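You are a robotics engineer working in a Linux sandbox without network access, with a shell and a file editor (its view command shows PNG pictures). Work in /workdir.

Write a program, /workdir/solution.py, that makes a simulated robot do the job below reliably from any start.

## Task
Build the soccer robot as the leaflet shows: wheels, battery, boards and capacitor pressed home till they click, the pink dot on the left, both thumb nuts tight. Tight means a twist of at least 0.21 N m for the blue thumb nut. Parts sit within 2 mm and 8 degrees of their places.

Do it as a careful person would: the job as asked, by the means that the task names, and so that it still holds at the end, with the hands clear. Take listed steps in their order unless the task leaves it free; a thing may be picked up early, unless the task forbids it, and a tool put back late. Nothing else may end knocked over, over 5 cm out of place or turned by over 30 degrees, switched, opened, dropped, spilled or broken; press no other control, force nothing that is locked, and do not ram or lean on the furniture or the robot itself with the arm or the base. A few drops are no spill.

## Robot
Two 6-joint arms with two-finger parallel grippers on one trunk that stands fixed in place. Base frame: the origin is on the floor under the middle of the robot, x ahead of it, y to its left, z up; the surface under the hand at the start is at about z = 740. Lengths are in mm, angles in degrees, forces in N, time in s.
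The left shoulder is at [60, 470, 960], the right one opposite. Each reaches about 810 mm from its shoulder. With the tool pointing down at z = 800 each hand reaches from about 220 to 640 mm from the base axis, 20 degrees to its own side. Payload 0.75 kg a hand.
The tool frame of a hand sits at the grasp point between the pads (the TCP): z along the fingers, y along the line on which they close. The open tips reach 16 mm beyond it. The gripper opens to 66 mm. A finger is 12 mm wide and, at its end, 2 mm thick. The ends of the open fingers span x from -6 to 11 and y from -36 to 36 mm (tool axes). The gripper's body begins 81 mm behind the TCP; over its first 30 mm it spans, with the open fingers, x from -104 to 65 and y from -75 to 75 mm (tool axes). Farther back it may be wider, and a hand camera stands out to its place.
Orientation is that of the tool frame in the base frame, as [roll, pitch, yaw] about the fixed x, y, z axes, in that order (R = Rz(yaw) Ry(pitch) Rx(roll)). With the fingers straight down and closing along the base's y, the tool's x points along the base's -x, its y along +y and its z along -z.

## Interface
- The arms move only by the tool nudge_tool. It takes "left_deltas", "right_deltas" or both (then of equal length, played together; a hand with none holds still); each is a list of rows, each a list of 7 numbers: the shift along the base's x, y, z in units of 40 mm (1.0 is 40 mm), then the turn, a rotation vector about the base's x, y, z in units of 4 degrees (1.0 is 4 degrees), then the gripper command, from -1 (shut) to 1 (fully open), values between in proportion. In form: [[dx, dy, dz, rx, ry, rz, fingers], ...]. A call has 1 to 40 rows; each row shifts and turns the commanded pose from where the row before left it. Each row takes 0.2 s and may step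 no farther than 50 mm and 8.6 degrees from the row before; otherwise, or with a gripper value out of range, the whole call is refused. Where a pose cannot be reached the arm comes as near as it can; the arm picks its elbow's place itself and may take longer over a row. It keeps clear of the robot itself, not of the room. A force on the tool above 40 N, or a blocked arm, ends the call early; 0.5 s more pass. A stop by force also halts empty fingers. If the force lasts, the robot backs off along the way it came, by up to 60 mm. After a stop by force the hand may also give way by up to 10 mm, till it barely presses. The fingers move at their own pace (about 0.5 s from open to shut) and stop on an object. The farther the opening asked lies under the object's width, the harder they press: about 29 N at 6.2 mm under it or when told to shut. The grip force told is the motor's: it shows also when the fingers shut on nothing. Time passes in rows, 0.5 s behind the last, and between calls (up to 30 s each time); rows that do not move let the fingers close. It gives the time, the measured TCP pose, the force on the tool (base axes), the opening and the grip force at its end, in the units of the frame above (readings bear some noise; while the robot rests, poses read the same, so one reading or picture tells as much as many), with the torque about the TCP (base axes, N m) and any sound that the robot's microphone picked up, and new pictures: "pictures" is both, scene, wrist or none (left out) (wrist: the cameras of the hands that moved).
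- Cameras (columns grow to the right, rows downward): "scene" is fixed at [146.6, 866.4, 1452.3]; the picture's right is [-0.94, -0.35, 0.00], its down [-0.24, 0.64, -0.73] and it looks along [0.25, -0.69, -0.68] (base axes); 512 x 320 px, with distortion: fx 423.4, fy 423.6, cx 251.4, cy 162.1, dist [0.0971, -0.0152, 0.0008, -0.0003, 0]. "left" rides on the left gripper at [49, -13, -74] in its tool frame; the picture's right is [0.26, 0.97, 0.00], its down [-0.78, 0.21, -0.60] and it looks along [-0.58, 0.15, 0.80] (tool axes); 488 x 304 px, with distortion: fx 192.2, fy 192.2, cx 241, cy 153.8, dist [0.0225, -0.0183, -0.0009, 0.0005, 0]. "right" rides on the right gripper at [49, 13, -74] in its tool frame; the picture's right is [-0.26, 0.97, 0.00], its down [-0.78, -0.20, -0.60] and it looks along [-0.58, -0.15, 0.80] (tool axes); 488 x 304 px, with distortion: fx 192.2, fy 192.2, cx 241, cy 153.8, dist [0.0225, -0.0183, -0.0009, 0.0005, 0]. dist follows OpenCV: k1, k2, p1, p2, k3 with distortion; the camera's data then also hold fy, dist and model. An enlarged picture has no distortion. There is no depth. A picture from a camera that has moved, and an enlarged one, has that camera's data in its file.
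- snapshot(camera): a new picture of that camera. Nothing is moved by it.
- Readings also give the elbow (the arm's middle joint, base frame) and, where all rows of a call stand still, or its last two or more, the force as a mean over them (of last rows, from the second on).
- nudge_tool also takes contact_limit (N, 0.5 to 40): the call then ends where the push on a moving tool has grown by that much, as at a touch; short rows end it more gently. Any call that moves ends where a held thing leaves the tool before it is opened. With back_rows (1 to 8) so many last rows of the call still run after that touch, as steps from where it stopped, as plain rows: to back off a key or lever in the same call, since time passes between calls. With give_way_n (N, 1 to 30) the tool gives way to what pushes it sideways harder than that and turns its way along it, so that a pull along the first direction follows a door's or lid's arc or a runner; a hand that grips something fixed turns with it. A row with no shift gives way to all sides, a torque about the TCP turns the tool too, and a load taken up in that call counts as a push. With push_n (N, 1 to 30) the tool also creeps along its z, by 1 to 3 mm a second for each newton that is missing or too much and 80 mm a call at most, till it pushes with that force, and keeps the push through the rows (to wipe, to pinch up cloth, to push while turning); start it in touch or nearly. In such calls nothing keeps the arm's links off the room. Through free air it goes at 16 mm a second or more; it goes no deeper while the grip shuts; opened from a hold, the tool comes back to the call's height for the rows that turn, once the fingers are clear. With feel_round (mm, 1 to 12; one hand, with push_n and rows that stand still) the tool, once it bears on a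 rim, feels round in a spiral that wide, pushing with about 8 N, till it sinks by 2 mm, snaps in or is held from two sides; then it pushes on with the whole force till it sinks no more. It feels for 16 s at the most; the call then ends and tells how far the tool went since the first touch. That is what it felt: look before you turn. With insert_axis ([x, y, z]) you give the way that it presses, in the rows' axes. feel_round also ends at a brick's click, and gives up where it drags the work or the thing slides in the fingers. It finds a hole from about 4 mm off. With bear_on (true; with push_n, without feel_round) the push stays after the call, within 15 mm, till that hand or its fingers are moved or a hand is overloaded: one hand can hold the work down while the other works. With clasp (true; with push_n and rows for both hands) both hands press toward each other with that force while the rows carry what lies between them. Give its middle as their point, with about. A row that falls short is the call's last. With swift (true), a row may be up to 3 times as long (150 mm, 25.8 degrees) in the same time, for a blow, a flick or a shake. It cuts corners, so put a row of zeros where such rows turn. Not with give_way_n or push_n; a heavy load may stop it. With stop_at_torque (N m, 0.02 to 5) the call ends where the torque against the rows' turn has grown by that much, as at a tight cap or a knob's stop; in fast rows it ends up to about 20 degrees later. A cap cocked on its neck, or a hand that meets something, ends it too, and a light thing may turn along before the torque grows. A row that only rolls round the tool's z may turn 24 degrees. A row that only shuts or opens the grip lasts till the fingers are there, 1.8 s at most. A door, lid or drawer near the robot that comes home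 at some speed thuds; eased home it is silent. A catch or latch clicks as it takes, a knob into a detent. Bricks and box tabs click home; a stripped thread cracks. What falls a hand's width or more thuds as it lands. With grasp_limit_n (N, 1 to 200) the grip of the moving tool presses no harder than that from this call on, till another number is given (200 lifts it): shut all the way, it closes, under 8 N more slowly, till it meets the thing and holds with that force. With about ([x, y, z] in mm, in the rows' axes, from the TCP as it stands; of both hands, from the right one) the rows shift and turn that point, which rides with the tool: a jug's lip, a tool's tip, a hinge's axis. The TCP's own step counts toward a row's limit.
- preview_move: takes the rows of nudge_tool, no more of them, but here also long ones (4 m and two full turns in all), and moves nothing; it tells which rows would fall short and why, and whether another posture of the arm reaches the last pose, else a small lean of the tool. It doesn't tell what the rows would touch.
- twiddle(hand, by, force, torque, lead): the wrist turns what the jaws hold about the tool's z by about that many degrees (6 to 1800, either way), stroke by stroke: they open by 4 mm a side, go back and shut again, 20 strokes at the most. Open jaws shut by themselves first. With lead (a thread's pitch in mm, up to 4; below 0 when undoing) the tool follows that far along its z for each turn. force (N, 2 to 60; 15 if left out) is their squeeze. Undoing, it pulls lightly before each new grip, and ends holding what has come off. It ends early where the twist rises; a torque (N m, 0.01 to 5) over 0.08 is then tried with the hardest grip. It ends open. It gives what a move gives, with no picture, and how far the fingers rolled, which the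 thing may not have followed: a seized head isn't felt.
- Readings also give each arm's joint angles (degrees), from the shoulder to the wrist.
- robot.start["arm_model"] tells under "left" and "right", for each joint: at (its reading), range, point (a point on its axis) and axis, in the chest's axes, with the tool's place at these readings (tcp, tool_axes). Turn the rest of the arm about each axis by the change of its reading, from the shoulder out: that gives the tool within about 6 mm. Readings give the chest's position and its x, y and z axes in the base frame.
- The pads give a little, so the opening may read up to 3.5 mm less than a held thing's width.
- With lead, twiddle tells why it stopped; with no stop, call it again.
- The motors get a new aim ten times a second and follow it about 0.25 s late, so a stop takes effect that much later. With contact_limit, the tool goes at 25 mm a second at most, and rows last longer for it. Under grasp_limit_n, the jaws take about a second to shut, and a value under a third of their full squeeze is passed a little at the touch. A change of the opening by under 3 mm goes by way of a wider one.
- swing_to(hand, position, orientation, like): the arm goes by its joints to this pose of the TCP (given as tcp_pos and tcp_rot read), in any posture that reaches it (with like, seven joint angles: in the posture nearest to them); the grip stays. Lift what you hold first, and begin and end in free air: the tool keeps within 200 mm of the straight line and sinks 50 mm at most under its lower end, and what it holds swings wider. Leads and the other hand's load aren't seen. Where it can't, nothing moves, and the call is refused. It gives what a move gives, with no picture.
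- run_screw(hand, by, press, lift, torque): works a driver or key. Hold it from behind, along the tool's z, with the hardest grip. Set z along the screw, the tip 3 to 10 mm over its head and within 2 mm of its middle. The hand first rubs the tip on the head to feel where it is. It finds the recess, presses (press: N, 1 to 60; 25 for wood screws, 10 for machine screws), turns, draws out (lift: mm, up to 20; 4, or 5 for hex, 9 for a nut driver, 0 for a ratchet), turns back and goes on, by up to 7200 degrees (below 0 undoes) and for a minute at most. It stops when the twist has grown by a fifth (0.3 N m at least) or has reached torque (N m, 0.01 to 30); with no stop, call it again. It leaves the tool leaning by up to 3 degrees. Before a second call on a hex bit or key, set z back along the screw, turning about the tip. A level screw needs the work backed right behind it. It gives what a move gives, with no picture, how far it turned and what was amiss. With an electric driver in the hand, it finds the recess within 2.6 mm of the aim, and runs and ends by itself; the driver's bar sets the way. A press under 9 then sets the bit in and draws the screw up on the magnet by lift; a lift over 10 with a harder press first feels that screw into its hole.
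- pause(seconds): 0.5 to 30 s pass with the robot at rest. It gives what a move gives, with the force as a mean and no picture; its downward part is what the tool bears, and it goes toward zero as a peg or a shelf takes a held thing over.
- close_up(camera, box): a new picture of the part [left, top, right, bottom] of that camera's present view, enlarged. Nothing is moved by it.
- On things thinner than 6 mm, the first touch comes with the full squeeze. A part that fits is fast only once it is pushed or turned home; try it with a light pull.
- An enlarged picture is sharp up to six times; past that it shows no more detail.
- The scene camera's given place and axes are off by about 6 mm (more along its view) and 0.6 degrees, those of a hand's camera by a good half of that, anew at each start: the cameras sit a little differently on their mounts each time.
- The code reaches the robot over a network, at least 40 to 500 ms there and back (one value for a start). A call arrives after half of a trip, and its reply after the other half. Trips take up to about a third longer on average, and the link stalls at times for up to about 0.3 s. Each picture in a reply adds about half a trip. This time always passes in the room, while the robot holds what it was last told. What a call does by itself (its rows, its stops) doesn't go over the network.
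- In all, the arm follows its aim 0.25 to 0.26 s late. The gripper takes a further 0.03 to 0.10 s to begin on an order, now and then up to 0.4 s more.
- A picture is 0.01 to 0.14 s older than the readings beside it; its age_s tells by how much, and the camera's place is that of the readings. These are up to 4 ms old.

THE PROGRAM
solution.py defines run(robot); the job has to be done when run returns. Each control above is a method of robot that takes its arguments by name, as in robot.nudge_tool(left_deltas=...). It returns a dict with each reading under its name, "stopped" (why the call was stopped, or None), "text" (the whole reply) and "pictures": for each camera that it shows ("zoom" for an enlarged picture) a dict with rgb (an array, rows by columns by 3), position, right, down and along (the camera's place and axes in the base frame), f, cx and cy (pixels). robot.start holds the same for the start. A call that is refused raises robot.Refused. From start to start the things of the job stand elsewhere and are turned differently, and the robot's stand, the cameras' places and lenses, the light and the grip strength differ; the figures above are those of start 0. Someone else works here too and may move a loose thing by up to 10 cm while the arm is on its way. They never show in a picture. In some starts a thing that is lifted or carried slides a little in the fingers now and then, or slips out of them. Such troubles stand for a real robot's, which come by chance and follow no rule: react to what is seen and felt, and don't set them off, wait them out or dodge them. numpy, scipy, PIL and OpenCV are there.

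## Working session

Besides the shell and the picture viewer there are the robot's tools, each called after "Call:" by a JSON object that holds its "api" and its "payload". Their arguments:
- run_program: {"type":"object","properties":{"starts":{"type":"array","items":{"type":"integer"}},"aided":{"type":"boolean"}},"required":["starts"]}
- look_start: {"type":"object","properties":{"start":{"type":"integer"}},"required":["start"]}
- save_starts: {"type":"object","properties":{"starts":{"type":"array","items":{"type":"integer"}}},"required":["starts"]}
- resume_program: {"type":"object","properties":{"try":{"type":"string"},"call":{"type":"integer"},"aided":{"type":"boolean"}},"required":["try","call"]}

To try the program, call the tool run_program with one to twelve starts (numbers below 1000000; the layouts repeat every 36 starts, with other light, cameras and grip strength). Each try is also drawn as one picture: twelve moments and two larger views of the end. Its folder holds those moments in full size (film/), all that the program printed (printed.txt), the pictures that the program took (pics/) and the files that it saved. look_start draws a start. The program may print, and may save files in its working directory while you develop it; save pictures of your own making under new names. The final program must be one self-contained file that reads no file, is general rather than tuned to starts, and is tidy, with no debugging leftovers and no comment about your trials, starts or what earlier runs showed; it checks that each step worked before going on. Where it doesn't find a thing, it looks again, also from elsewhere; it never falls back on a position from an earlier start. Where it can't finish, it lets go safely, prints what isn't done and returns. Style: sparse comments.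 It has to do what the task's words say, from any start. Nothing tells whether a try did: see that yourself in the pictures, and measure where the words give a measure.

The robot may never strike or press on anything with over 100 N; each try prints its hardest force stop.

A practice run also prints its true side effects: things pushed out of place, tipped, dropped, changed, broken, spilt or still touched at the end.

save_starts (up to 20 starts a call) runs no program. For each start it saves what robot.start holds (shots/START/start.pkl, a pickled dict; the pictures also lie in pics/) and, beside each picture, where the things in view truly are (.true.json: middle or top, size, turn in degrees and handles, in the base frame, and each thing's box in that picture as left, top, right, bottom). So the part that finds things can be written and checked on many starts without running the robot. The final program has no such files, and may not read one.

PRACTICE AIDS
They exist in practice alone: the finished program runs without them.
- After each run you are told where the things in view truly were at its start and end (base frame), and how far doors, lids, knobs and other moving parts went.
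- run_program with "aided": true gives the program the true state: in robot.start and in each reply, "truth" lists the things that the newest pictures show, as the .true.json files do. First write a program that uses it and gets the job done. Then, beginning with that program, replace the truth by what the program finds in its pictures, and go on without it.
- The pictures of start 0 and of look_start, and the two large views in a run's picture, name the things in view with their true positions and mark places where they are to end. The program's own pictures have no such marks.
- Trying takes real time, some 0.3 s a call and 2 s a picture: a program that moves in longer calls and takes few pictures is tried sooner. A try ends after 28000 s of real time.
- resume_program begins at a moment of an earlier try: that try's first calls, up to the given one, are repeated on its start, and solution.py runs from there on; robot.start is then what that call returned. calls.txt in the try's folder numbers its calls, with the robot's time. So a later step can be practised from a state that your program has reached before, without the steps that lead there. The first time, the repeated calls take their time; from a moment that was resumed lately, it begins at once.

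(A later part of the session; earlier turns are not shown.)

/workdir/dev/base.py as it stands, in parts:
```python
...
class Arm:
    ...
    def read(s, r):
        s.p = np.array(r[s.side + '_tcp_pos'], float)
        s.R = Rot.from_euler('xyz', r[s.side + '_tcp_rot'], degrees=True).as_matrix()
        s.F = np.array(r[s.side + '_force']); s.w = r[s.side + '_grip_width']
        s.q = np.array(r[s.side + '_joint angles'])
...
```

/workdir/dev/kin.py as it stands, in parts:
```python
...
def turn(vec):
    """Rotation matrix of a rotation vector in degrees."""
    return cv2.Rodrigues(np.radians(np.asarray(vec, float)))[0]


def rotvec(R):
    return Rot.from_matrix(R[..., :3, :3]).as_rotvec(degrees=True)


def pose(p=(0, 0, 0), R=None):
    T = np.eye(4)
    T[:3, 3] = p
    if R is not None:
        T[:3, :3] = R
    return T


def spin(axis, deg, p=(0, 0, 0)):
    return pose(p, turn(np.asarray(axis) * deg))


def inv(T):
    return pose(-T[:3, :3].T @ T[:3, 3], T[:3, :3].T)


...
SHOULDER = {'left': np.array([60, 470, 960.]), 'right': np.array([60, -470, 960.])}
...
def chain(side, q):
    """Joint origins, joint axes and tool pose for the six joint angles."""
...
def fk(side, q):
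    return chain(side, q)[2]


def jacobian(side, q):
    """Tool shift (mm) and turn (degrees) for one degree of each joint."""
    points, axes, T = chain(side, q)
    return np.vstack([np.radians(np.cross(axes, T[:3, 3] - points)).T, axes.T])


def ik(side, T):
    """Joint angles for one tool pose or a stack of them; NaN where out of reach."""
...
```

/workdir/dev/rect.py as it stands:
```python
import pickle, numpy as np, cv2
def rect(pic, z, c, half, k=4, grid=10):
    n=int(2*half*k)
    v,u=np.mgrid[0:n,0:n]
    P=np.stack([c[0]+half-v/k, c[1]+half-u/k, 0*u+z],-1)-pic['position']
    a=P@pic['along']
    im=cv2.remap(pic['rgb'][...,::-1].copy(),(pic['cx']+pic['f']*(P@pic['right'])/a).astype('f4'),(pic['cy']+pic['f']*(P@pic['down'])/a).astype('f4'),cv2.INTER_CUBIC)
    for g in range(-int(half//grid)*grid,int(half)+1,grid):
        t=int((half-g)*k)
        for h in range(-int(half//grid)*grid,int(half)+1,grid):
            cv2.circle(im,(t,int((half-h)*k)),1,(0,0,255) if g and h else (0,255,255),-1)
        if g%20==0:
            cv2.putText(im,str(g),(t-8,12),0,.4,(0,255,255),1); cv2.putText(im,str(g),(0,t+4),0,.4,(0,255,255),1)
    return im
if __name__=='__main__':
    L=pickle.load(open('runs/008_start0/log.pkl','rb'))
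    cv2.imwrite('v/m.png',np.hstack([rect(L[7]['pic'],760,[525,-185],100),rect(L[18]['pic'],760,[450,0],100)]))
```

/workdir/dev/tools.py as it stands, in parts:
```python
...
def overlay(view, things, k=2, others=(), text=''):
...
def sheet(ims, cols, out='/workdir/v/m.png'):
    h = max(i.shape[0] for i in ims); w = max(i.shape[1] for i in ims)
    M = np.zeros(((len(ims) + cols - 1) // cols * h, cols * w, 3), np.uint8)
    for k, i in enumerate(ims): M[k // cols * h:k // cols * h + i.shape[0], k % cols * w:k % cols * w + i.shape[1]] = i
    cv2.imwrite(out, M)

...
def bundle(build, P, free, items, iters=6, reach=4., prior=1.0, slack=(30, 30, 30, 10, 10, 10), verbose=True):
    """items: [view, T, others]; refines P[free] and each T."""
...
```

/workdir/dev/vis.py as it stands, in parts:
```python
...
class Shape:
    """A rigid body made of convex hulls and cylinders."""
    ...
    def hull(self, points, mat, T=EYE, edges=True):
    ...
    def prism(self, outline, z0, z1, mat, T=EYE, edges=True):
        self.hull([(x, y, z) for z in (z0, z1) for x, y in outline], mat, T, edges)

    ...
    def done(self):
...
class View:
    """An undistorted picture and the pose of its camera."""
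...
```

View /workdir/v/m.png

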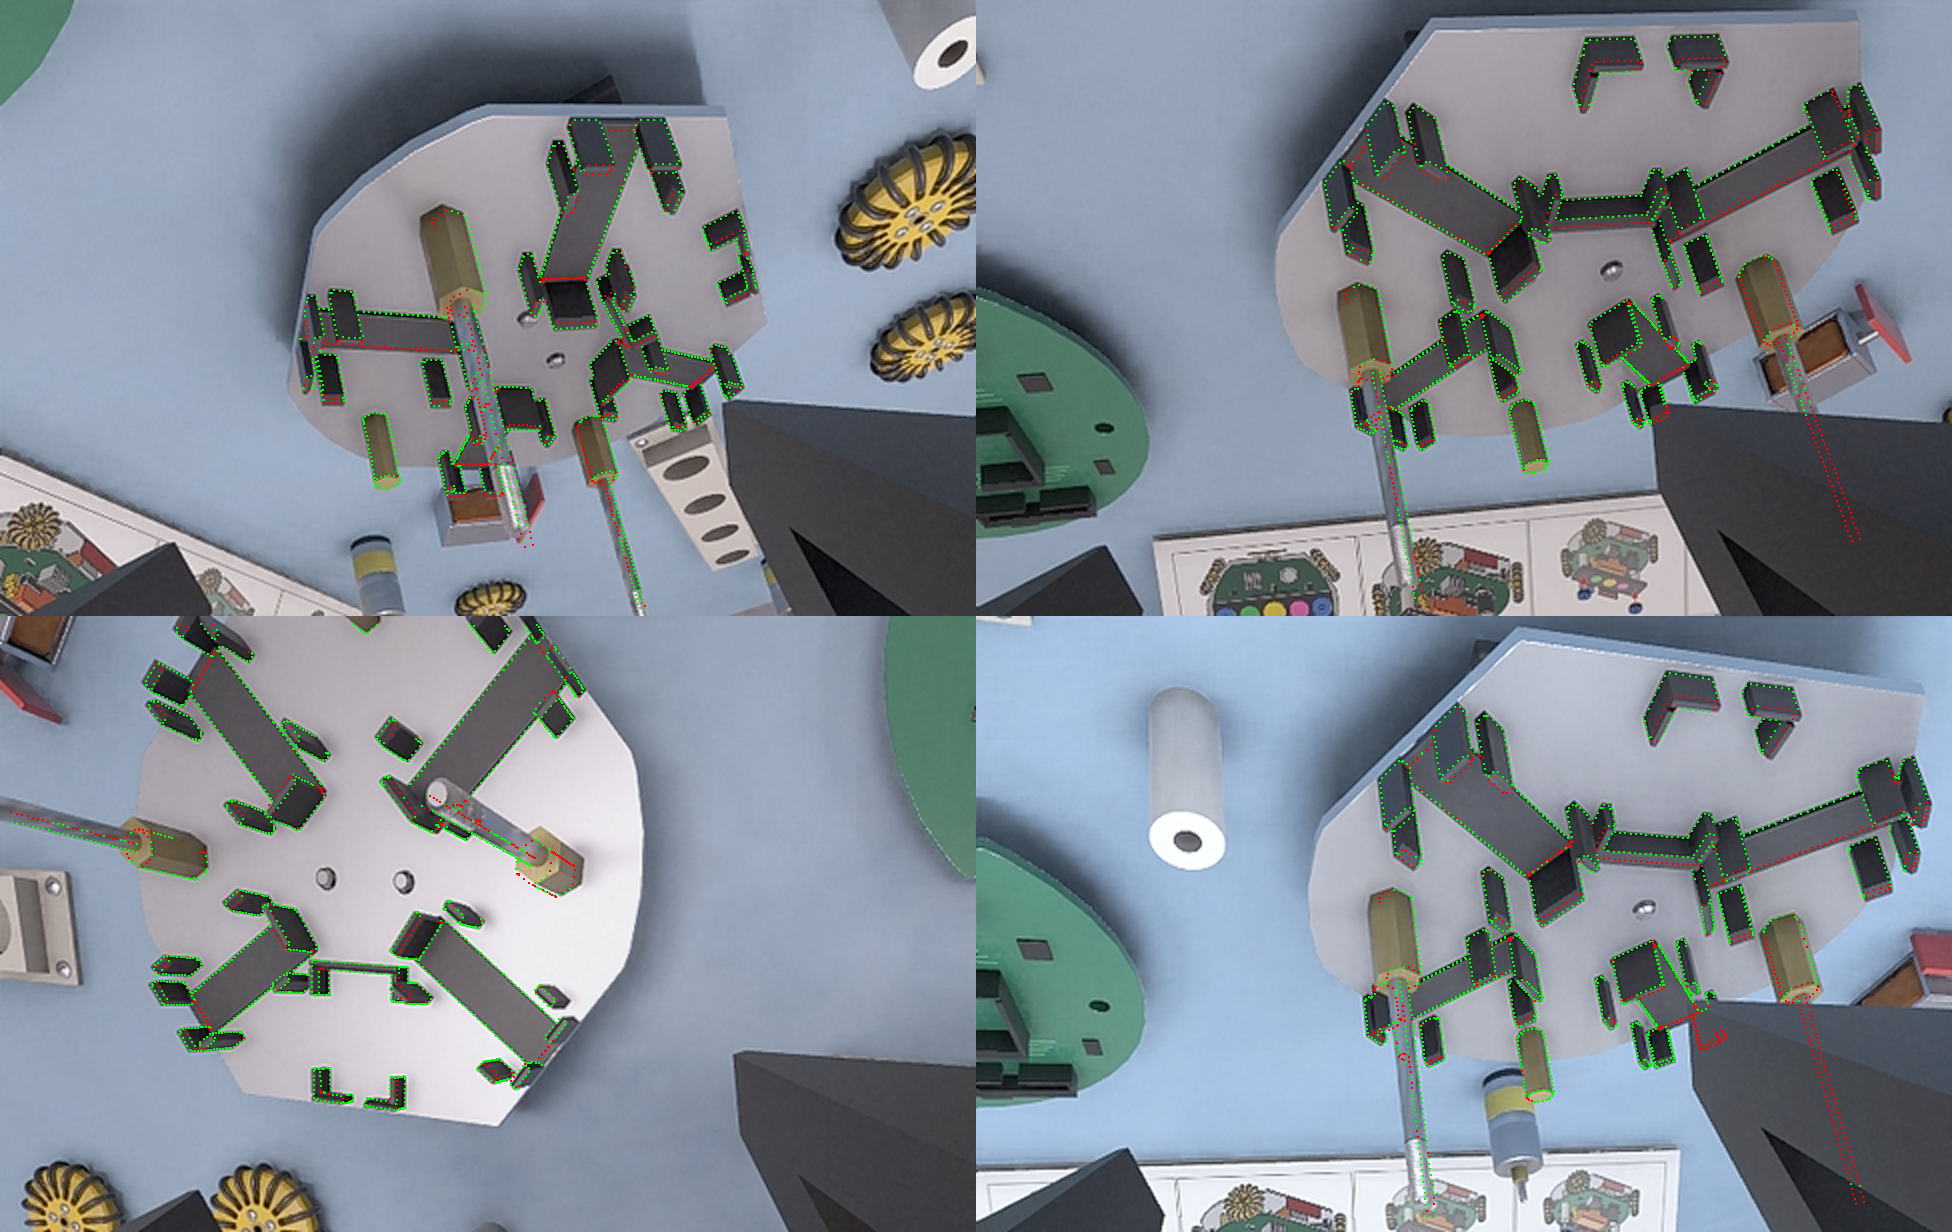

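```bash
cd /workdir; cat >> dev/tools.py <<'EOF'

def wall(s, a, b, at, t, h, c, T=EYE, mat='black'):
    """A wall from x=a to b whose inner face is y=at; t (signed) is its thickness, c the height of its lead-in."""
    s.hull([(x, y, z) for x in (a, b) for y, z in ((at, 0), (at + t, 0), (at + t, h), (at + t * 0.75, h), (at, h - c))], mat, T)
EOF
cat > dev/m_deck.py <<'EOF'
exec(open('/workdir/dev/tools.py').read())
CH = [(68, 19, 3.5, 6), (69, -8, 4, 4), (27, 59, 5, 3), (-30, 50, 4.5, 4.5), (-30, 3, 6, 3.5), (-31, -53, 3, 5), (30, -58, 4, 4), (-56, -48, 4, 4)]
def deck(P):
    g = type('P', (), P); s = Shape()
    a = np.linspace(-1, 1, 41) * np.arccos(-g.flat / 82)
    s.prism(np.c_[82 * np.cos(a), 82 * np.sin(a)], -g.th, 0, 'green')
    for k in (1, -1):
        s.dot(g.hr, g.hx, k * g.hy, 0, 'hole')
        T = pose((g.bx, g.by, 0)) @ spin(Z, 90 * k)
        for j in (1, -1):
            wall(s, j * g.bs, j * g.bl, g.bw, g.t, g.bh, g.c, T)
    T = pose((g.bx, g.by, 0))
    wall(s, -g.bw - g.t, g.bw + g.t, g.bl, g.t, g.bh, g.c, T)
    for k in (1, -1):
        wall(s, k * g.bg, k * (g.bw + g.t), -g.bl, -g.t, g.bh, g.c, T)
    s.box(g.bx - g.yw, g.bx + g.yw, -g.y0, -g.y1, 0, g.yh, 'yellow')
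    for x, y, l, w in ((g.rx, g.ry, g.rl, g.sw), (g.ux, g.uy, g.ul, g.sw), (g.cx, g.cy, g.cl, g.cw)):
        T = pose((x, y, 0)) @ spin(Z, -90)
        wall(s, -l - g.st, l + g.st, w, g.st, g.sh, g.sc, T)
        for k in (1, -1):
            wall(s, k * g.gap, k * (l + g.st), -w, -g.st, g.sh, g.sc, T)
            wall(s, -w, w, k * l, k * g.st, g.sh, g.sc, pose((x, y, 0)))
    s.box(g.fx - g.fl, g.fx + g.fl, g.fy - 3 * g.fp - g.ft, g.fy + 3 * g.fp + g.ft, 0, g.fb, 'grey')
    for k in range(-3, 4):
        s.box(g.fx - g.fl, g.fx + g.fl, g.fy + k * g.fp - g.ft, g.fy + k * g.fp + g.ft, g.fb, g.fh, 'steel')
    for i in range(len(CH)):
        x, y, a, b = (P[f'{n}{i}'] for n in 'xyab') if 0 else (P[f'X{i}'], P[f'Y{i}'], P[f'A{i}'], P[f'B{i}'])
        s.box(x - a, x + a, y - b, y + b, 0, 1.2, 'mat')
    return s.done()
P = dict(flat=66, th=3, hr=3.6, hx=2, hy=66, bx=6, by=2, bs=13, bl=36, bw=17, t=2.5, bh=12, c=3, bg=6, yw=7, y0=39, y1=43, yh=14, rx=48, ry=29, rl=21, sw=4, ux=48, uy=-25, ul=15, cx=-47, cy=24, cl=9, cw=4,
         st=2.5, sh=9, sc=2, gap=4, fx=-42, fy=-24, fl=13, fp=4, ft=0.8, fb=3, fh=16)
for i, c in enumerate(CH): P.update({f'X{i}': c[0], f'Y{i}': c[1], f'A{i}': c[2], f'B{i}': c[3]})
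if __name__ == '__main__':
    L = pickle.load(open('runs/008_start0/log.pkl', 'rb'))[:8] + pickle.load(open('runs/008_start13/log.pkl', 'rb'))[:8]
    views = [View(l['pic']) for l in L]
    free = list(P)
    for rnd in range(3):
        s = deck(P); items = []
        for i, v in enumerate(views):
            r = fit([v], s, pose((525, -185 + 50 * (i >= 8), 760)), hunt=25, reach=8, slack=(15, 15, 15, 4, 4, 4))
            items.append([v, r[0], [], r[1]])
        print(np.array([i[3] for i in items]))
        P = bundle(deck, P, free, [i[:3] for i in items], iters=5, reach=9 if rnd < 2 else 4, prior=2, verbose=rnd == 2)
    pickle.dump((P, [i[1] for i in items]), open('v/dk1.pkl', 'wb'))
    s = deck(P)
    for l, i in zip(L, items): print(i[1][:3, 3], rotvec(i[1]), '%.2f' % i[3])
    sheet([overlay(items[i][0], [(s, items[i][1])], 2) for i in (1, 2, 6, 15)], 2)
EOF
export OMP_NUM_THREADS=1 OPENBLAS_NUM_THREADS=1; time python3 dev/m_deck.py
```

```text
[0.49 0.52 0.52 0.47 0.42 0.43 0.53 0.49 0.47 0.46 0.46 0.48 0.37 0.42 0.49 0.47]
[0.91 0.89 0.88 0.86 0.76 0.8  0.89 0.88 0.89 0.89 0.88 0.83 0.78 0.81 0.82 0.85]
[0.9  0.89 0.89 0.85 0.75 0.79 0.9  0.88 0.88 0.9  0.89 0.82 0.78 0.81 0.81 0.85]
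share 0.843 flat=65.94 th=0.05 hr=3.43 hx=4.97 hy=66.19 bx=5.27 by=0.08 bs=15.13 bl=35.35 bw=16.40 t=2.79 bh=10.83 c=1.53 bg=6.53 yw=6.98 y0=40.36 y1=45.03 yh=9.72 rx=50.29 ry=26.18 rl=20.39 sw=3.29 ux=50.28 uy=-28.02 ul=14.33 cx=-44.00 cy=26.20 cl=8.34 cw=3.25 st=2.60 sh=8.68 sc=1.83 gap=3.22 fx=-41.92 fy=-24.02 fl=12.11 fp=3.80 ft=0.87 fb=1.34 fh=16.01 X0=69.21 Y0=14.04 A0=3.17 B0=6.06 X1=70.21 Y1=-12.04 A1=4.11 B1=4.04 X2=31.19 Y2=59.24 A2=5.07 B2=3.08 X3=-25.45 Y3=51.69 A3=4.56 B3=4.62 X4=-27.81 Y4=4.55 A4=6.20 B4=3.62 X5=-28.95 Y5=-51.06 A5=3.15 B5=5.16 X6=30.18 Y6=-58.09 A6=4.20 B6=4.14 X7=-57.34 Y7=-48.51 A7=5.34 B7=5.08
[ 522.34 -195.46  761.59] [-1.27  0.2   2.75] 0.90
[ 523.96 -190.53  757.68] [-1.3  -0.98  3.  ] 0.89
[ 521.68 -191.12  761.05] [-2.29  0.23  2.2 ] 0.89
[ 523.64 -195.38  759.12] [-1.13 -0.31  2.91] 0.85
[ 519.97 -181.66  760.57] [-1.45 -0.27  2.91] 0.75
[ 528.26 -183.49  762.8 ] [-1.73 -0.45  2.77] 0.79
[ 516.75 -186.45  757.97] [-1.56 -0.13  2.93] 0.90
[ 528.84 -190.    761.97] [-2.16 -0.52  2.68] 0.88
[ 524.02 -137.37  763.39] [-0.19 -0.67 -1.89] 0.88
[ 522.53 -141.97  758.69] [-0.54  0.79 -1.35] 0.90
[ 521.19 -131.28  762.91] [ 1.1  -0.89 -0.66] 0.89
[ 524.06 -140.04  761.61] [-0.55 -0.12 -1.85] 0.82
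[ 527.23 -132.52  764.79] [-0.29 -0.62 -1.56] 0.78
[ 529.52 -136.89  764.83] [-0.39 -0.28 -1.56] 0.81
[ 523.26 -133.41  762.34] [ 1.44 -0.99 -0.62] 0.81
[ 526.34 -139.82  763.58] [ 0.   -0.08 -1.35] 0.85
real	0m47.552s
user	0m44.392s
sys	0m3.130s
```

View /workdir/v/m.png

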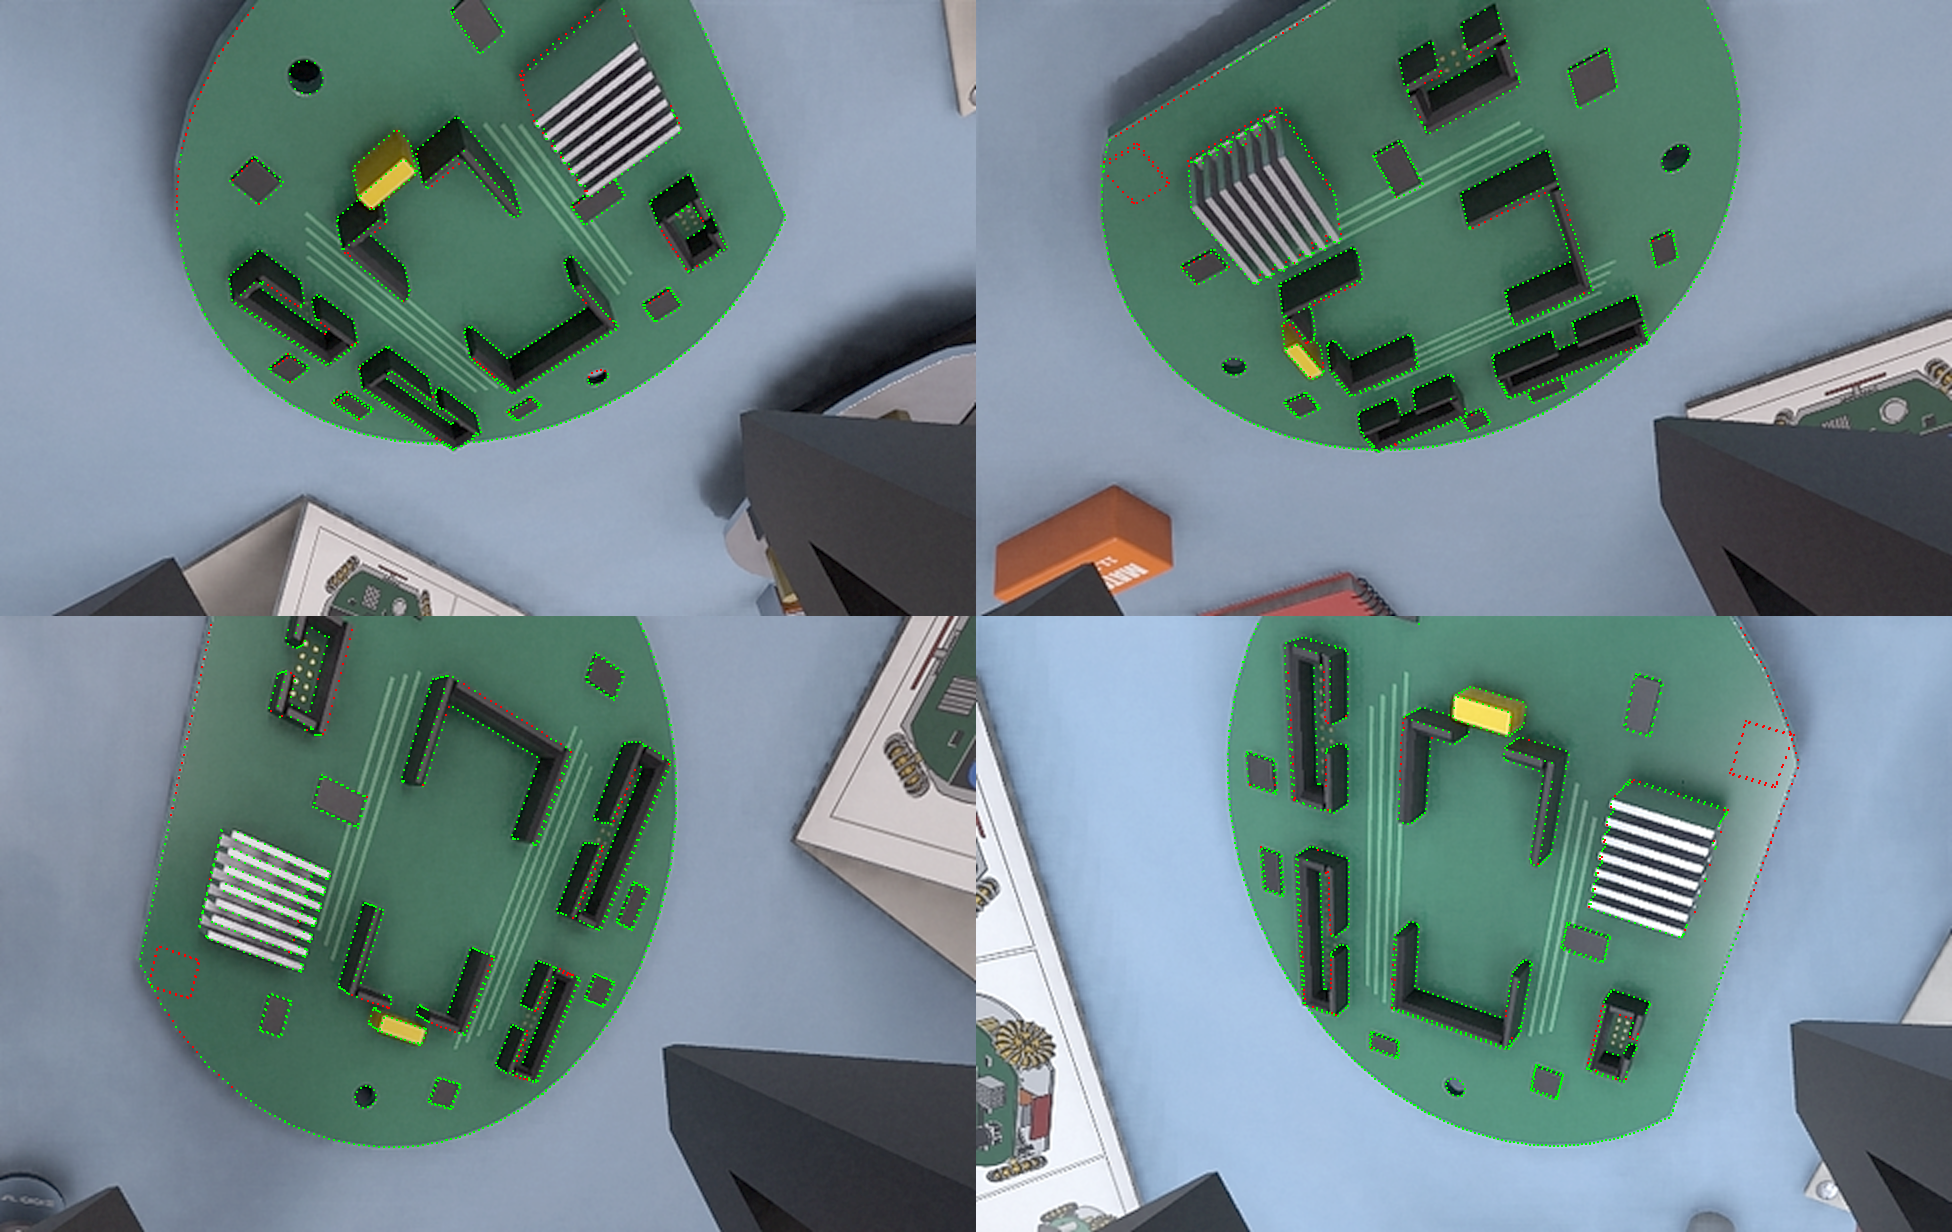

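```bash
cd /workdir; cat > dev/b1.py <<'EOF'
__name__='x'; exec(open('/workdir/dev/m_chassis.py').read())
def chassis(P):
    g = type('P', (), P); s = Shape()
    pts = [(g.R * np.cos(a), g.R * np.sin(a)) for a in np.radians(np.arange(0, 360, 15) + g.Ra)]
    from scipy.spatial import HalfspaceIntersection as HI
    hs = [(np.cos(a), np.sin(a), -g.R) for a in np.radians(np.arange(0, 360, 15) + g.Ra)] + [(np.cos(a), np.sin(a), -g.Rw) for a in np.radians([45, -45, 125, -125])] + [(-1, 0, -g.front)]
    pts = HI(np.array(hs), np.zeros(2)).intersections
    s.prism(pts, -4, 0, 'plate', edges=False)
    for a in (45, -45, 125, -125):
        T = spin(Z, a - 90)
        s.box(-g.bw, g.bw, g.u0, g.u1, 0, g.bh, 'mat', T)
        wall(s, -g.ew, g.ew, g.u0, -g.t, g.eh, g.c, T)
        for k in (1, -1):
            for u in (g.s1, g.s2):
                wall(s, u - g.sl, u + g.sl, k * g.sw, k * g.t, g.sh, g.c, spin(Z, a))
            wall(s, k * g.f0, k * g.f1, g.u1, g.t, g.fh, g.c, T)
    T = spin(Z, 90)
    wall(s, -g.kb, g.kb, g.k0, -g.t, g.kh0, g.c, T)
    for k in (1, -1):
        wall(s, -g.k0 - g.kl, -g.k0, k * g.kw, k * g.t, g.kh, g.c)
        wall(s, -g.k1, -g.k1 + g.kl, k * g.kw, k * g.t, g.kh, g.c)
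        wall(s, k * g.kf, k * g.kb, g.k1, g.t, g.kh1, g.c, T)
        U = pose((g.px, k * g.py, 0))
        s.prism([(g.pr * np.cos(a), g.pr * np.sin(a)) for a in np.radians(np.arange(0, 360, 60) + g.pa)], 0, g.ph, 'brass', U)
        s.cyl(g.rr, g.ph, g.rh, 'steel', U, 'st')
    s.prism([(g.qx + g.qr * np.cos(a), g.qr * np.sin(a)) for a in np.radians(np.arange(0, 360, 60) + g.qa)], 0, g.ph, 'brass')
    return s.done()
P, Ts = pickle.load(open('v/ch1.pkl', 'rb'))
L = pickle.load(open('runs/008_start0/log.pkl', 'rb'))[8:] + pickle.load(open('runs/008_start13/log.pkl', 'rb'))[8:]
P = {k: v * 1.055 for k, v in P.items()}
P.update(py=66, px=5, rh=98, rr=3, pr=7, pa=0, qa=0, c=2, kh0=8, kh1=10, kh=10, R=88, Ra=7.5, Rw=84, front=74, t=2.6)
free = 'u0 u1 bw bh t ew eh c s1 s2 sl sw sh f0 f1 fh k0 kb kh kh0 kh1 kl kw k1 kf px pr pa qa ph rh qx qr'.split()
views = [View(l['pic']) for l in L]
for rnd in range(3):
    s = chassis(P); items = []
    for i, v in enumerate(views):
        r = fit([v], s, pose((450, 30 + 50 * (i >= 14), 770)), hunt=25, reach=8, slack=(15, 15, 15, 4, 4, 4))
        items.append([v, r[0], [], r[1]])
    P = bundle(chassis, P, free, [i[:3] for i in items], iters=5, reach=6 if rnd < 2 else 3, prior=2, verbose=rnd > 0)
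pickle.dump((P, [i[1] for i in items]), open('v/ch2.pkl', 'wb'))
s = chassis(P)
print(np.array([i[1][:3, 3] for i in items]).mean(0))
from rect import rect
ims = []
for i in (3, 10):
    v, T = items[i][:2]; C = inv(T) @ v.T
    ims.append(rect(dict(L[i]['pic'], position=C[:3, 3], right=C[:3, 0], down=C[:3, 1], along=C[:3, 2]), 0, [0, 0], 100))
sheet(ims, 2)
EOF
export OMP_NUM_THREADS=1 OPENBLAS_NUM_THREADS=1; time PYTHONPATH=dev python3 dev/b1.py
```

```text
Traceback (most recent call last):
  File "/workdir/dev/b1.py", line 1, in <module>
    __name__='x'; exec(open('/workdir/dev/m_chassis.py').read())
                  ~~~~^^^^^^^^^^^^^^^^^^^^^^^^^^^^^^^^^^^^^^^^^^
  File "<string>", line 1, in <module>
  File "<string>", line 3, in <module>
  File "/workdir/dev/kin.py", line 2, in <module>
    import cv2
ModuleNotFoundError: No module named 'cv2'

real	0m0.139s
user	0m0.114s
sys	0m0.017s
```

View /workdir/v/m.png

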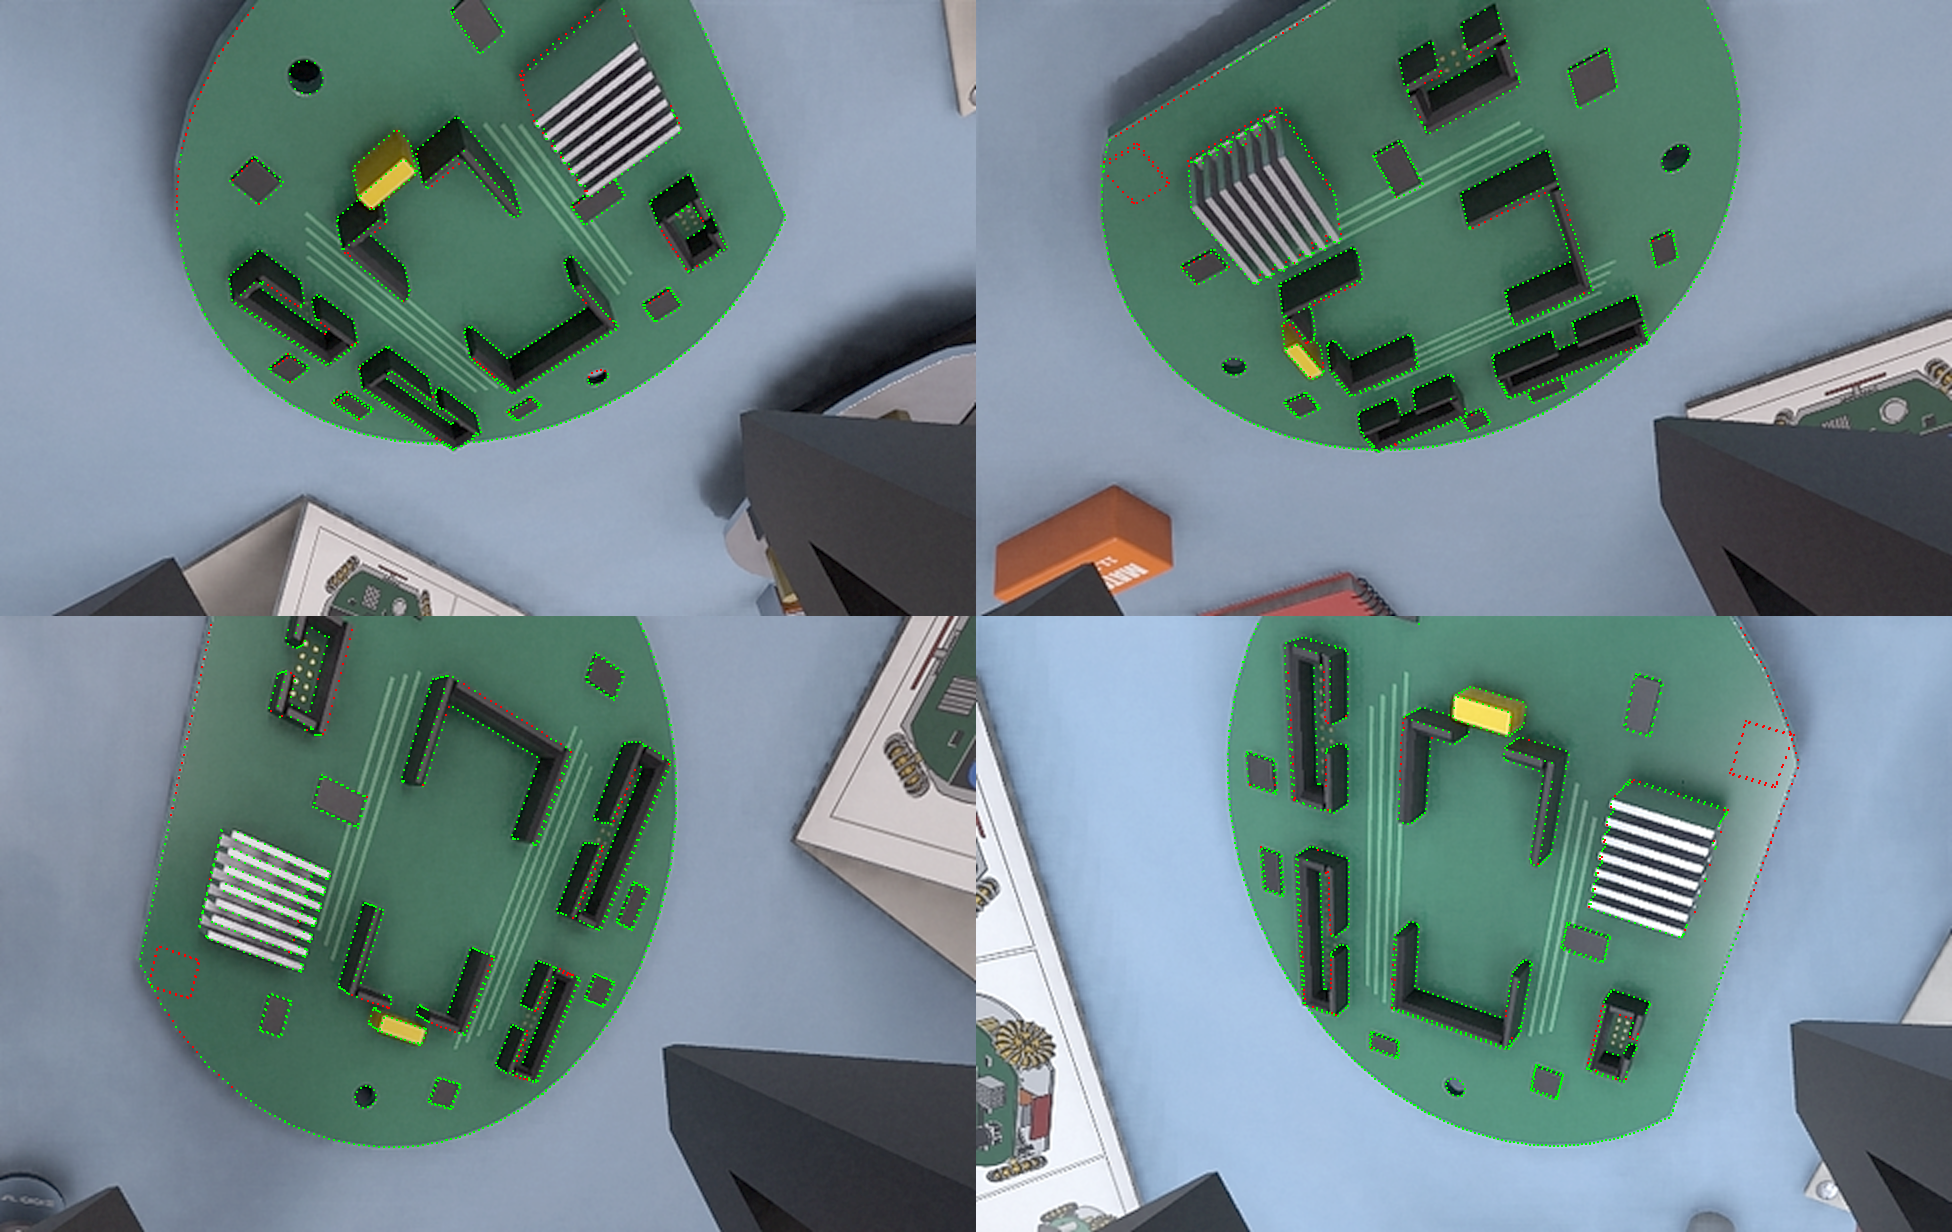

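```bash
cd /workdir; cat > py <<'EOF'
#!/bin/bash
export OMP_NUM_THREADS=1 OPENBLAS_NUM_THREADS=1; exec python3 "$@"
EOF
chmod +x py; ./py dev/b1.py && python3 -c "
import cv2; im=cv2.imread('v/m.png'); cv2.imwrite('v/m.png',cv2.resize(im,None,fx=.75,fy=.75,interpolation=cv2.INTER_AREA))"
```

```text
share 0.913 u0=29.18 u1=80.57 bw=8.04 bh=0.56 t=2.60 ew=7.00 eh=17.44 c=2.03 s1=36.51 s2=73.50 sl=3.39 sw=13.14 sh=17.40 f0=5.19 f1=12.80 fh=15.21 k0=27.74 kb=15.87 kh=8.39 kh0=8.74 kh1=8.80 kl=8.14 kw=13.37 k1=68.27 kf=4.63 px=5.00 pr=6.92 pa=0.61 qa=0.02 ph=26.55 rh=93.89 qx=69.89 qr=5.19
share 0.910 u0=29.20 u1=80.57 bw=8.04 bh=0.55 t=2.60 ew=6.98 eh=17.50 c=2.00 s1=36.51 s2=73.50 sl=3.39 sw=13.14 sh=17.43 f0=5.19 f1=12.80 fh=15.25 k0=27.74 kb=15.87 kh=8.39 kh0=8.74 kh1=8.80 kl=8.14 kw=13.37 k1=68.27 kf=4.62 px=4.99 pr=6.91 pa=0.60 qa=-0.02 ph=26.59 rh=93.83 qx=69.89 qr=5.19
[451.31  61.75 774.86]
```

View /workdir/v/m.png

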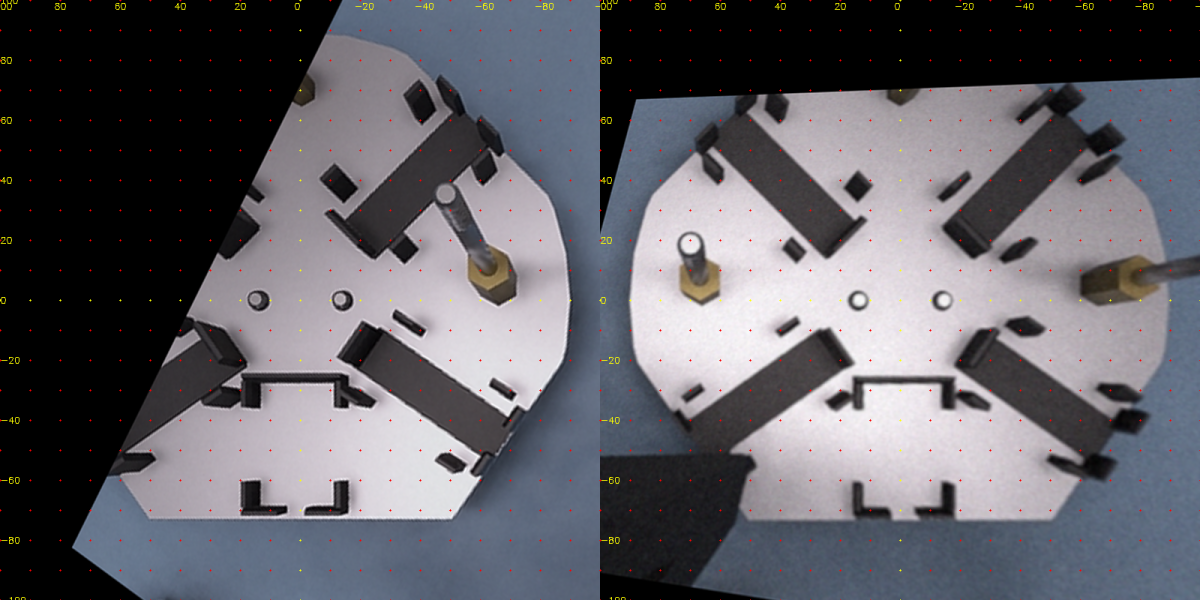

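```bash
cd /workdir; cat > dev/c1.py <<'EOF'
exec(open('/workdir/dev/tools.py').read())
from scipy.optimize import least_squares
Tc = pickle.load(open('v/ch2.pkl', 'rb'))[1]; Td = pickle.load(open('v/dk1.pkl', 'rb'))[1]
for si, st in enumerate((0, 13)):
    L = pickle.load(open(f'runs/008_start{st}/log.pkl', 'rb'))
    Ts = Td[8 * si:8 * si + 8] + Tc[14 * si:14 * si + 14]
    for side in ('right', 'left'):
        D = []
        for i, (l, T) in enumerate(zip(L, Ts)):
            if l['side'] != side: continue
            v = View(l['pic']); tool = pose(l['p'], l['R'])
            D.append((ik(side, tool), inv(tool) @ v.read, inv(v.read) @ T, i < 8))
        if si == 0: print(side, 'cam in tool', np.mean([d[1] for d in D], 0)[:3].round(4).tolist())
        for mode in ('offs', 'offs+base', 'offs+base+sag'):
            def res(x):
                out = []
                for q, C, M, dk in D:
                    pts, ax, T = chain(side, q)
                    tq = np.array([np.cross(T[:3, 3] - T[:3, 2] * 100 - p, -Z) @ a for p, a in zip(pts, ax)]) / 500
                    W = pose(x[12:15], turn(x[15:18])) if 'base' in mode else EYE
                    W = pose(SHOULDER[side]) @ W @ pose(-SHOULDER[side])
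                    O = W @ fk(side, q + x[:6] + (x[21:27] * tq if 'sag' in mode else 0)) @ C @ pose(x[6:9], turn(x[9:12])) @ M
                    ref = np.array([525, -185 + 50 * si, 760]) if dk else np.array([450, 35 + 50 * si, 773]) + x[18:21]
                    out.append(np.r_[O[:3, 3] - ref, rotvec(O) * 3])
                return np.r_[np.ravel(out), x / np.r_[[4] * 6, [3] * 3, [.4] * 3, [10] * 3, [3] * 3, [10] * 3, [3] * 6]]
            r = least_squares(res, np.zeros(27)); e = r.fun[:-27].reshape(-1, 6) / [1, 1, 1, 3, 3, 3]
            print(st, side, mode, 'rms', np.sqrt((e ** 2).mean(0)), '\n    ', r.x[:6], r.x[6:12], r.x[12:18], r.x[18:21], r.x[21:])
EOF
./py dev/c1.py
```

```text
right cam in tool [[-0.2567, -0.7757, -0.5766, 48.5483], [0.9665, -0.206, -0.1531, 13.0362], [0.0, -0.5966, 0.8025, -74.2444]]
0 right offs rms [0.17 0.26 0.23 0.14 0.09 0.06] 
     [-0.22 -0.3   0.51  0.73 -0.84  2.56] [ 4.83  0.45  2.94 -0.22  0.14  0.04] [ 0.  0.  0.  0. -0.  0.] [0.1  4.55 1.42] [0. 0. 0. 0. 0. 0.]
0 right offs+base rms [0.14 0.15 0.19 0.08 0.08 0.03] 
     [-0.08 -0.26  0.3   0.65 -0.72  2.63] [ 5.    0.91  2.44 -0.22  0.11  0.02] [ 0.13 -1.18 -1.11  0.11  0.12 -0.05] [-0.3   4.47  2.07] [0. 0. 0. 0. 0. 0.]
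0 right offs+base+sag rms [0.14 0.15 0.18 0.08 0.07 0.03] 
     [-0.1  -0.77  0.51  0.65 -0.73  2.61] [ 4.98  1.1   2.1  -0.23  0.11  0.02] [ 0.82 -0.56 -1.92  0.09  0.16 -0.05] [-0.14  4.23  1.98] [-0.    0.31 -0.02 -0.09  0.04  0.  ]
left cam in tool [[0.2542, -0.7759, -0.5773, 48.4448], [0.9671, 0.2042, 0.1515, -13.1138], [0.0004, -0.5969, 0.8023, -73.525]]
0 left offs rms [0.16 0.23 0.5  0.1  0.24 0.13] 
     [-0.02  0.41 -0.31 -1.88  1.04 -2.62] [-1.26 -1.69 -4.84  0.27  0.21  0.15] [ 0. -0. -0.  0. -0.  0.] [-7.12 -2.64 -5.07] [0. 0. 0. 0. 0. 0.]
0 left offs+base rms [0.08 0.2  0.32 0.1  0.16 0.09] 
     [ 0.45 -0.75 -0.28 -1.69  1.22 -1.85] [-1.04 -2.24 -4.19  0.25  0.18  0.13] [ 1.13 -0.99  2.53  0.4   1.1   0.26] [-1.13  0.99 -2.53] [0. 0. 0. 0. 0. 0.]
0 left offs+base+sag rms [0.09 0.19 0.25 0.1  0.16 0.08] 
     [ 0.46  0.26 -0.29 -1.68  1.26 -1.84] [-1.08 -2.55 -3.61  0.25  0.18  0.13] [ 0.53 -0.36  3.06  0.24  0.98  0.26] [-0.53  0.36 -3.06] [-0.   -0.52 -0.59  0.69  0.63  0.  ]
13 right offs rms [0.29 0.26 0.42 0.33 0.15 0.2 ] 
     [-0.31  0.29 -0.47  0.84  0.58 -2.04] [ 1.92  1.27  4.8  -0.02 -0.22 -0.23] [-0. -0. -0. -0. -0.  0.] [0.09 4.78 1.49] [0. 0. 0. 0. 0. 0.]
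13 right offs+base rms [0.22 0.25 0.43 0.31 0.14 0.2 ] 
     [-0.19 -0.11 -0.41  0.76  0.67 -2.05] [ 2.    1.46  4.46 -0.03 -0.24 -0.24] [ 0.73  0.21 -1.11 -0.04  0.31 -0.11] [0.11 4.77 2.2 ] [0. 0. 0. 0. 0. 0.]
13 right offs+base+sag rms [0.2  0.25 0.4  0.31 0.14 0.2 ] 
     [-0.2  -0.63  0.23  0.76  0.67 -2.06] [ 2.    1.65  4.16 -0.03 -0.24 -0.24] [ 1.07  0.65 -1.94 -0.1   0.38 -0.11] [0.24 4.77 2.3 ] [ 0.    0.31 -0.89 -0.41  0.76  0.  ]
13 left offs rms [0.45 0.22 0.5  0.11 0.12 0.09] 
     [ 0.27  0.6  -0.74 -1.25  0.29 -1.88] [-0.06 -2.97 -0.33  0.03 -0.09 -0.1 ] [ 0.  0.  0. -0.  0.  0.] [-1.12  0.94  1.07] [0. 0. 0. 0. 0. 0.]
13 left offs+base rms [0.44 0.2  0.48 0.08 0.07 0.12] 
     [ 0.26 -0.   -0.69 -1.22  0.38 -1.75] [-0.01 -3.1  -0.25  0.01 -0.1  -0.1 ] [ 0.33 -1.03 -0.73  0.29  0.41  0.15] [-0.33  1.03  0.73] [0. 0. 0. 0. 0. 0.]
13 left offs+base+sag rms [0.31 0.19 0.46 0.07 0.05 0.04] 
     [ 0.26 -0.9  -0.5  -1.24  0.17 -1.74] [ 0.05 -2.73 -0.99  0.02 -0.1  -0.1 ] [ 1.35 -2.08 -1.35  0.26  0.36  0.14] [-1.35  2.08  1.35] [-0.    0.5   0.7  -0.59  1.13  0.  ]
```

```bash
cd /workdir; cat > dev/a3.py <<'EOF'
exec(open('/workdir/dev/tools.py').read())
for st in range(4):
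  L=pickle.load(open(f'runs/009_start{st}/log.pkl','rb'))
  for s in ('left','right'):
   for k in (0,1):
    l=[x for x in L if x['k']==k and x['side']==s]
    tau=[];e=[]
    for x in l:
        J=jacobian(s,x['q']); 
        tau.append(np.degrees(J[:3].T@np.array(x['F']))/1000+J[3:].T@np.array(x['M'])); e.append(x['qc']-x['q'])
    tau=np.array(tau); e=np.array(e)
    if st<2: print(st,s[0],k,'K Nm/deg',np.array([np.polyfit(e[:,j],tau[:,j],1)[0] for j in range(6)]),'corr',np.array([np.corrcoef(e[:,j],tau[:,j])[0,1] for j in range(6)]),'tau sd',tau.std(0),'mean',tau.mean(0))
EOF
./py dev/a3.py
```

```text
0 l 0 K Nm/deg [-0.53 -1.39 -2.65 -0.4  -2.08 -0.12] corr [-0.34 -0.86 -0.81 -0.55 -0.66 -0.49] tau sd [0.21 0.99 1.38 0.14 0.61 0.05] mean [ 0.02  0.22 -0.1  -0.01 -0.18 -0.01]
0 l 1 K Nm/deg [-0.45 -1.45 -3.36 -0.24 -2.91 -0.09] corr [-0.22 -0.81 -0.66 -0.48 -0.76 -0.41] tau sd [0.25 1.49 1.67 0.11 0.94 0.06] mean [ 0.07  0.33  0.    0.02 -0.08 -0.  ]
0 r 0 K Nm/deg [-0.29 -1.36 -3.37 -0.46 -1.46 -0.08] corr [-0.28 -0.86 -0.84 -0.61 -0.62 -0.4 ] tau sd [0.15 1.04 1.45 0.16 0.66 0.04] mean [-0.    0.25 -0.12  0.01 -0.19  0.01]
0 r 1 K Nm/deg [-1.26 -1.41 -4.95  0.05 -2.88 -0.08] corr [-0.53 -0.76 -0.85  0.14 -0.77 -0.61] tau sd [0.32 1.48 1.99 0.09 1.05 0.04] mean [ 0.01  0.32  0.26 -0.04  0.08 -0.02]
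1 l 0 K Nm/deg [-0.27 -1.41 -3.11 -0.4  -1.33 -0.03] corr [-0.2  -0.87 -0.82 -0.7  -0.66 -0.21] tau sd [0.21 1.09 1.47 0.14 0.62 0.04] mean [-0.01  0.28 -0.11  0.   -0.22  0.01]
1 l 1 K Nm/deg [-1.45 -1.62 -1.6  -0.49 -3.31 -0.08] corr [-0.56 -0.84 -0.28 -0.73 -0.93 -0.39] tau sd [0.4  1.61 2.05 0.15 1.2  0.05] mean [ 0.07  0.49  0.21  0.02 -0.    0.  ]
1 r 0 K Nm/deg [-0.49 -1.29 -3.21 -0.49 -1.35 -0.08] corr [-0.48 -0.83 -0.79 -0.55 -0.55 -0.5 ] tau sd [0.17 0.92 1.4  0.16 0.66 0.04] mean [ 0.03  0.19 -0.02  0.01 -0.13 -0.  ]
1 r 1 K Nm/deg [-1.49 -1.56 -4.26 -0.19 -1.51 -0.09] corr [-0.42 -0.88 -0.78 -0.42 -0.64 -0.53] tau sd [0.4  1.52 1.53 0.1  0.76 0.05] mean [ 0.02  0.23 -0.15  0.   -0.12 -0.  ]
```

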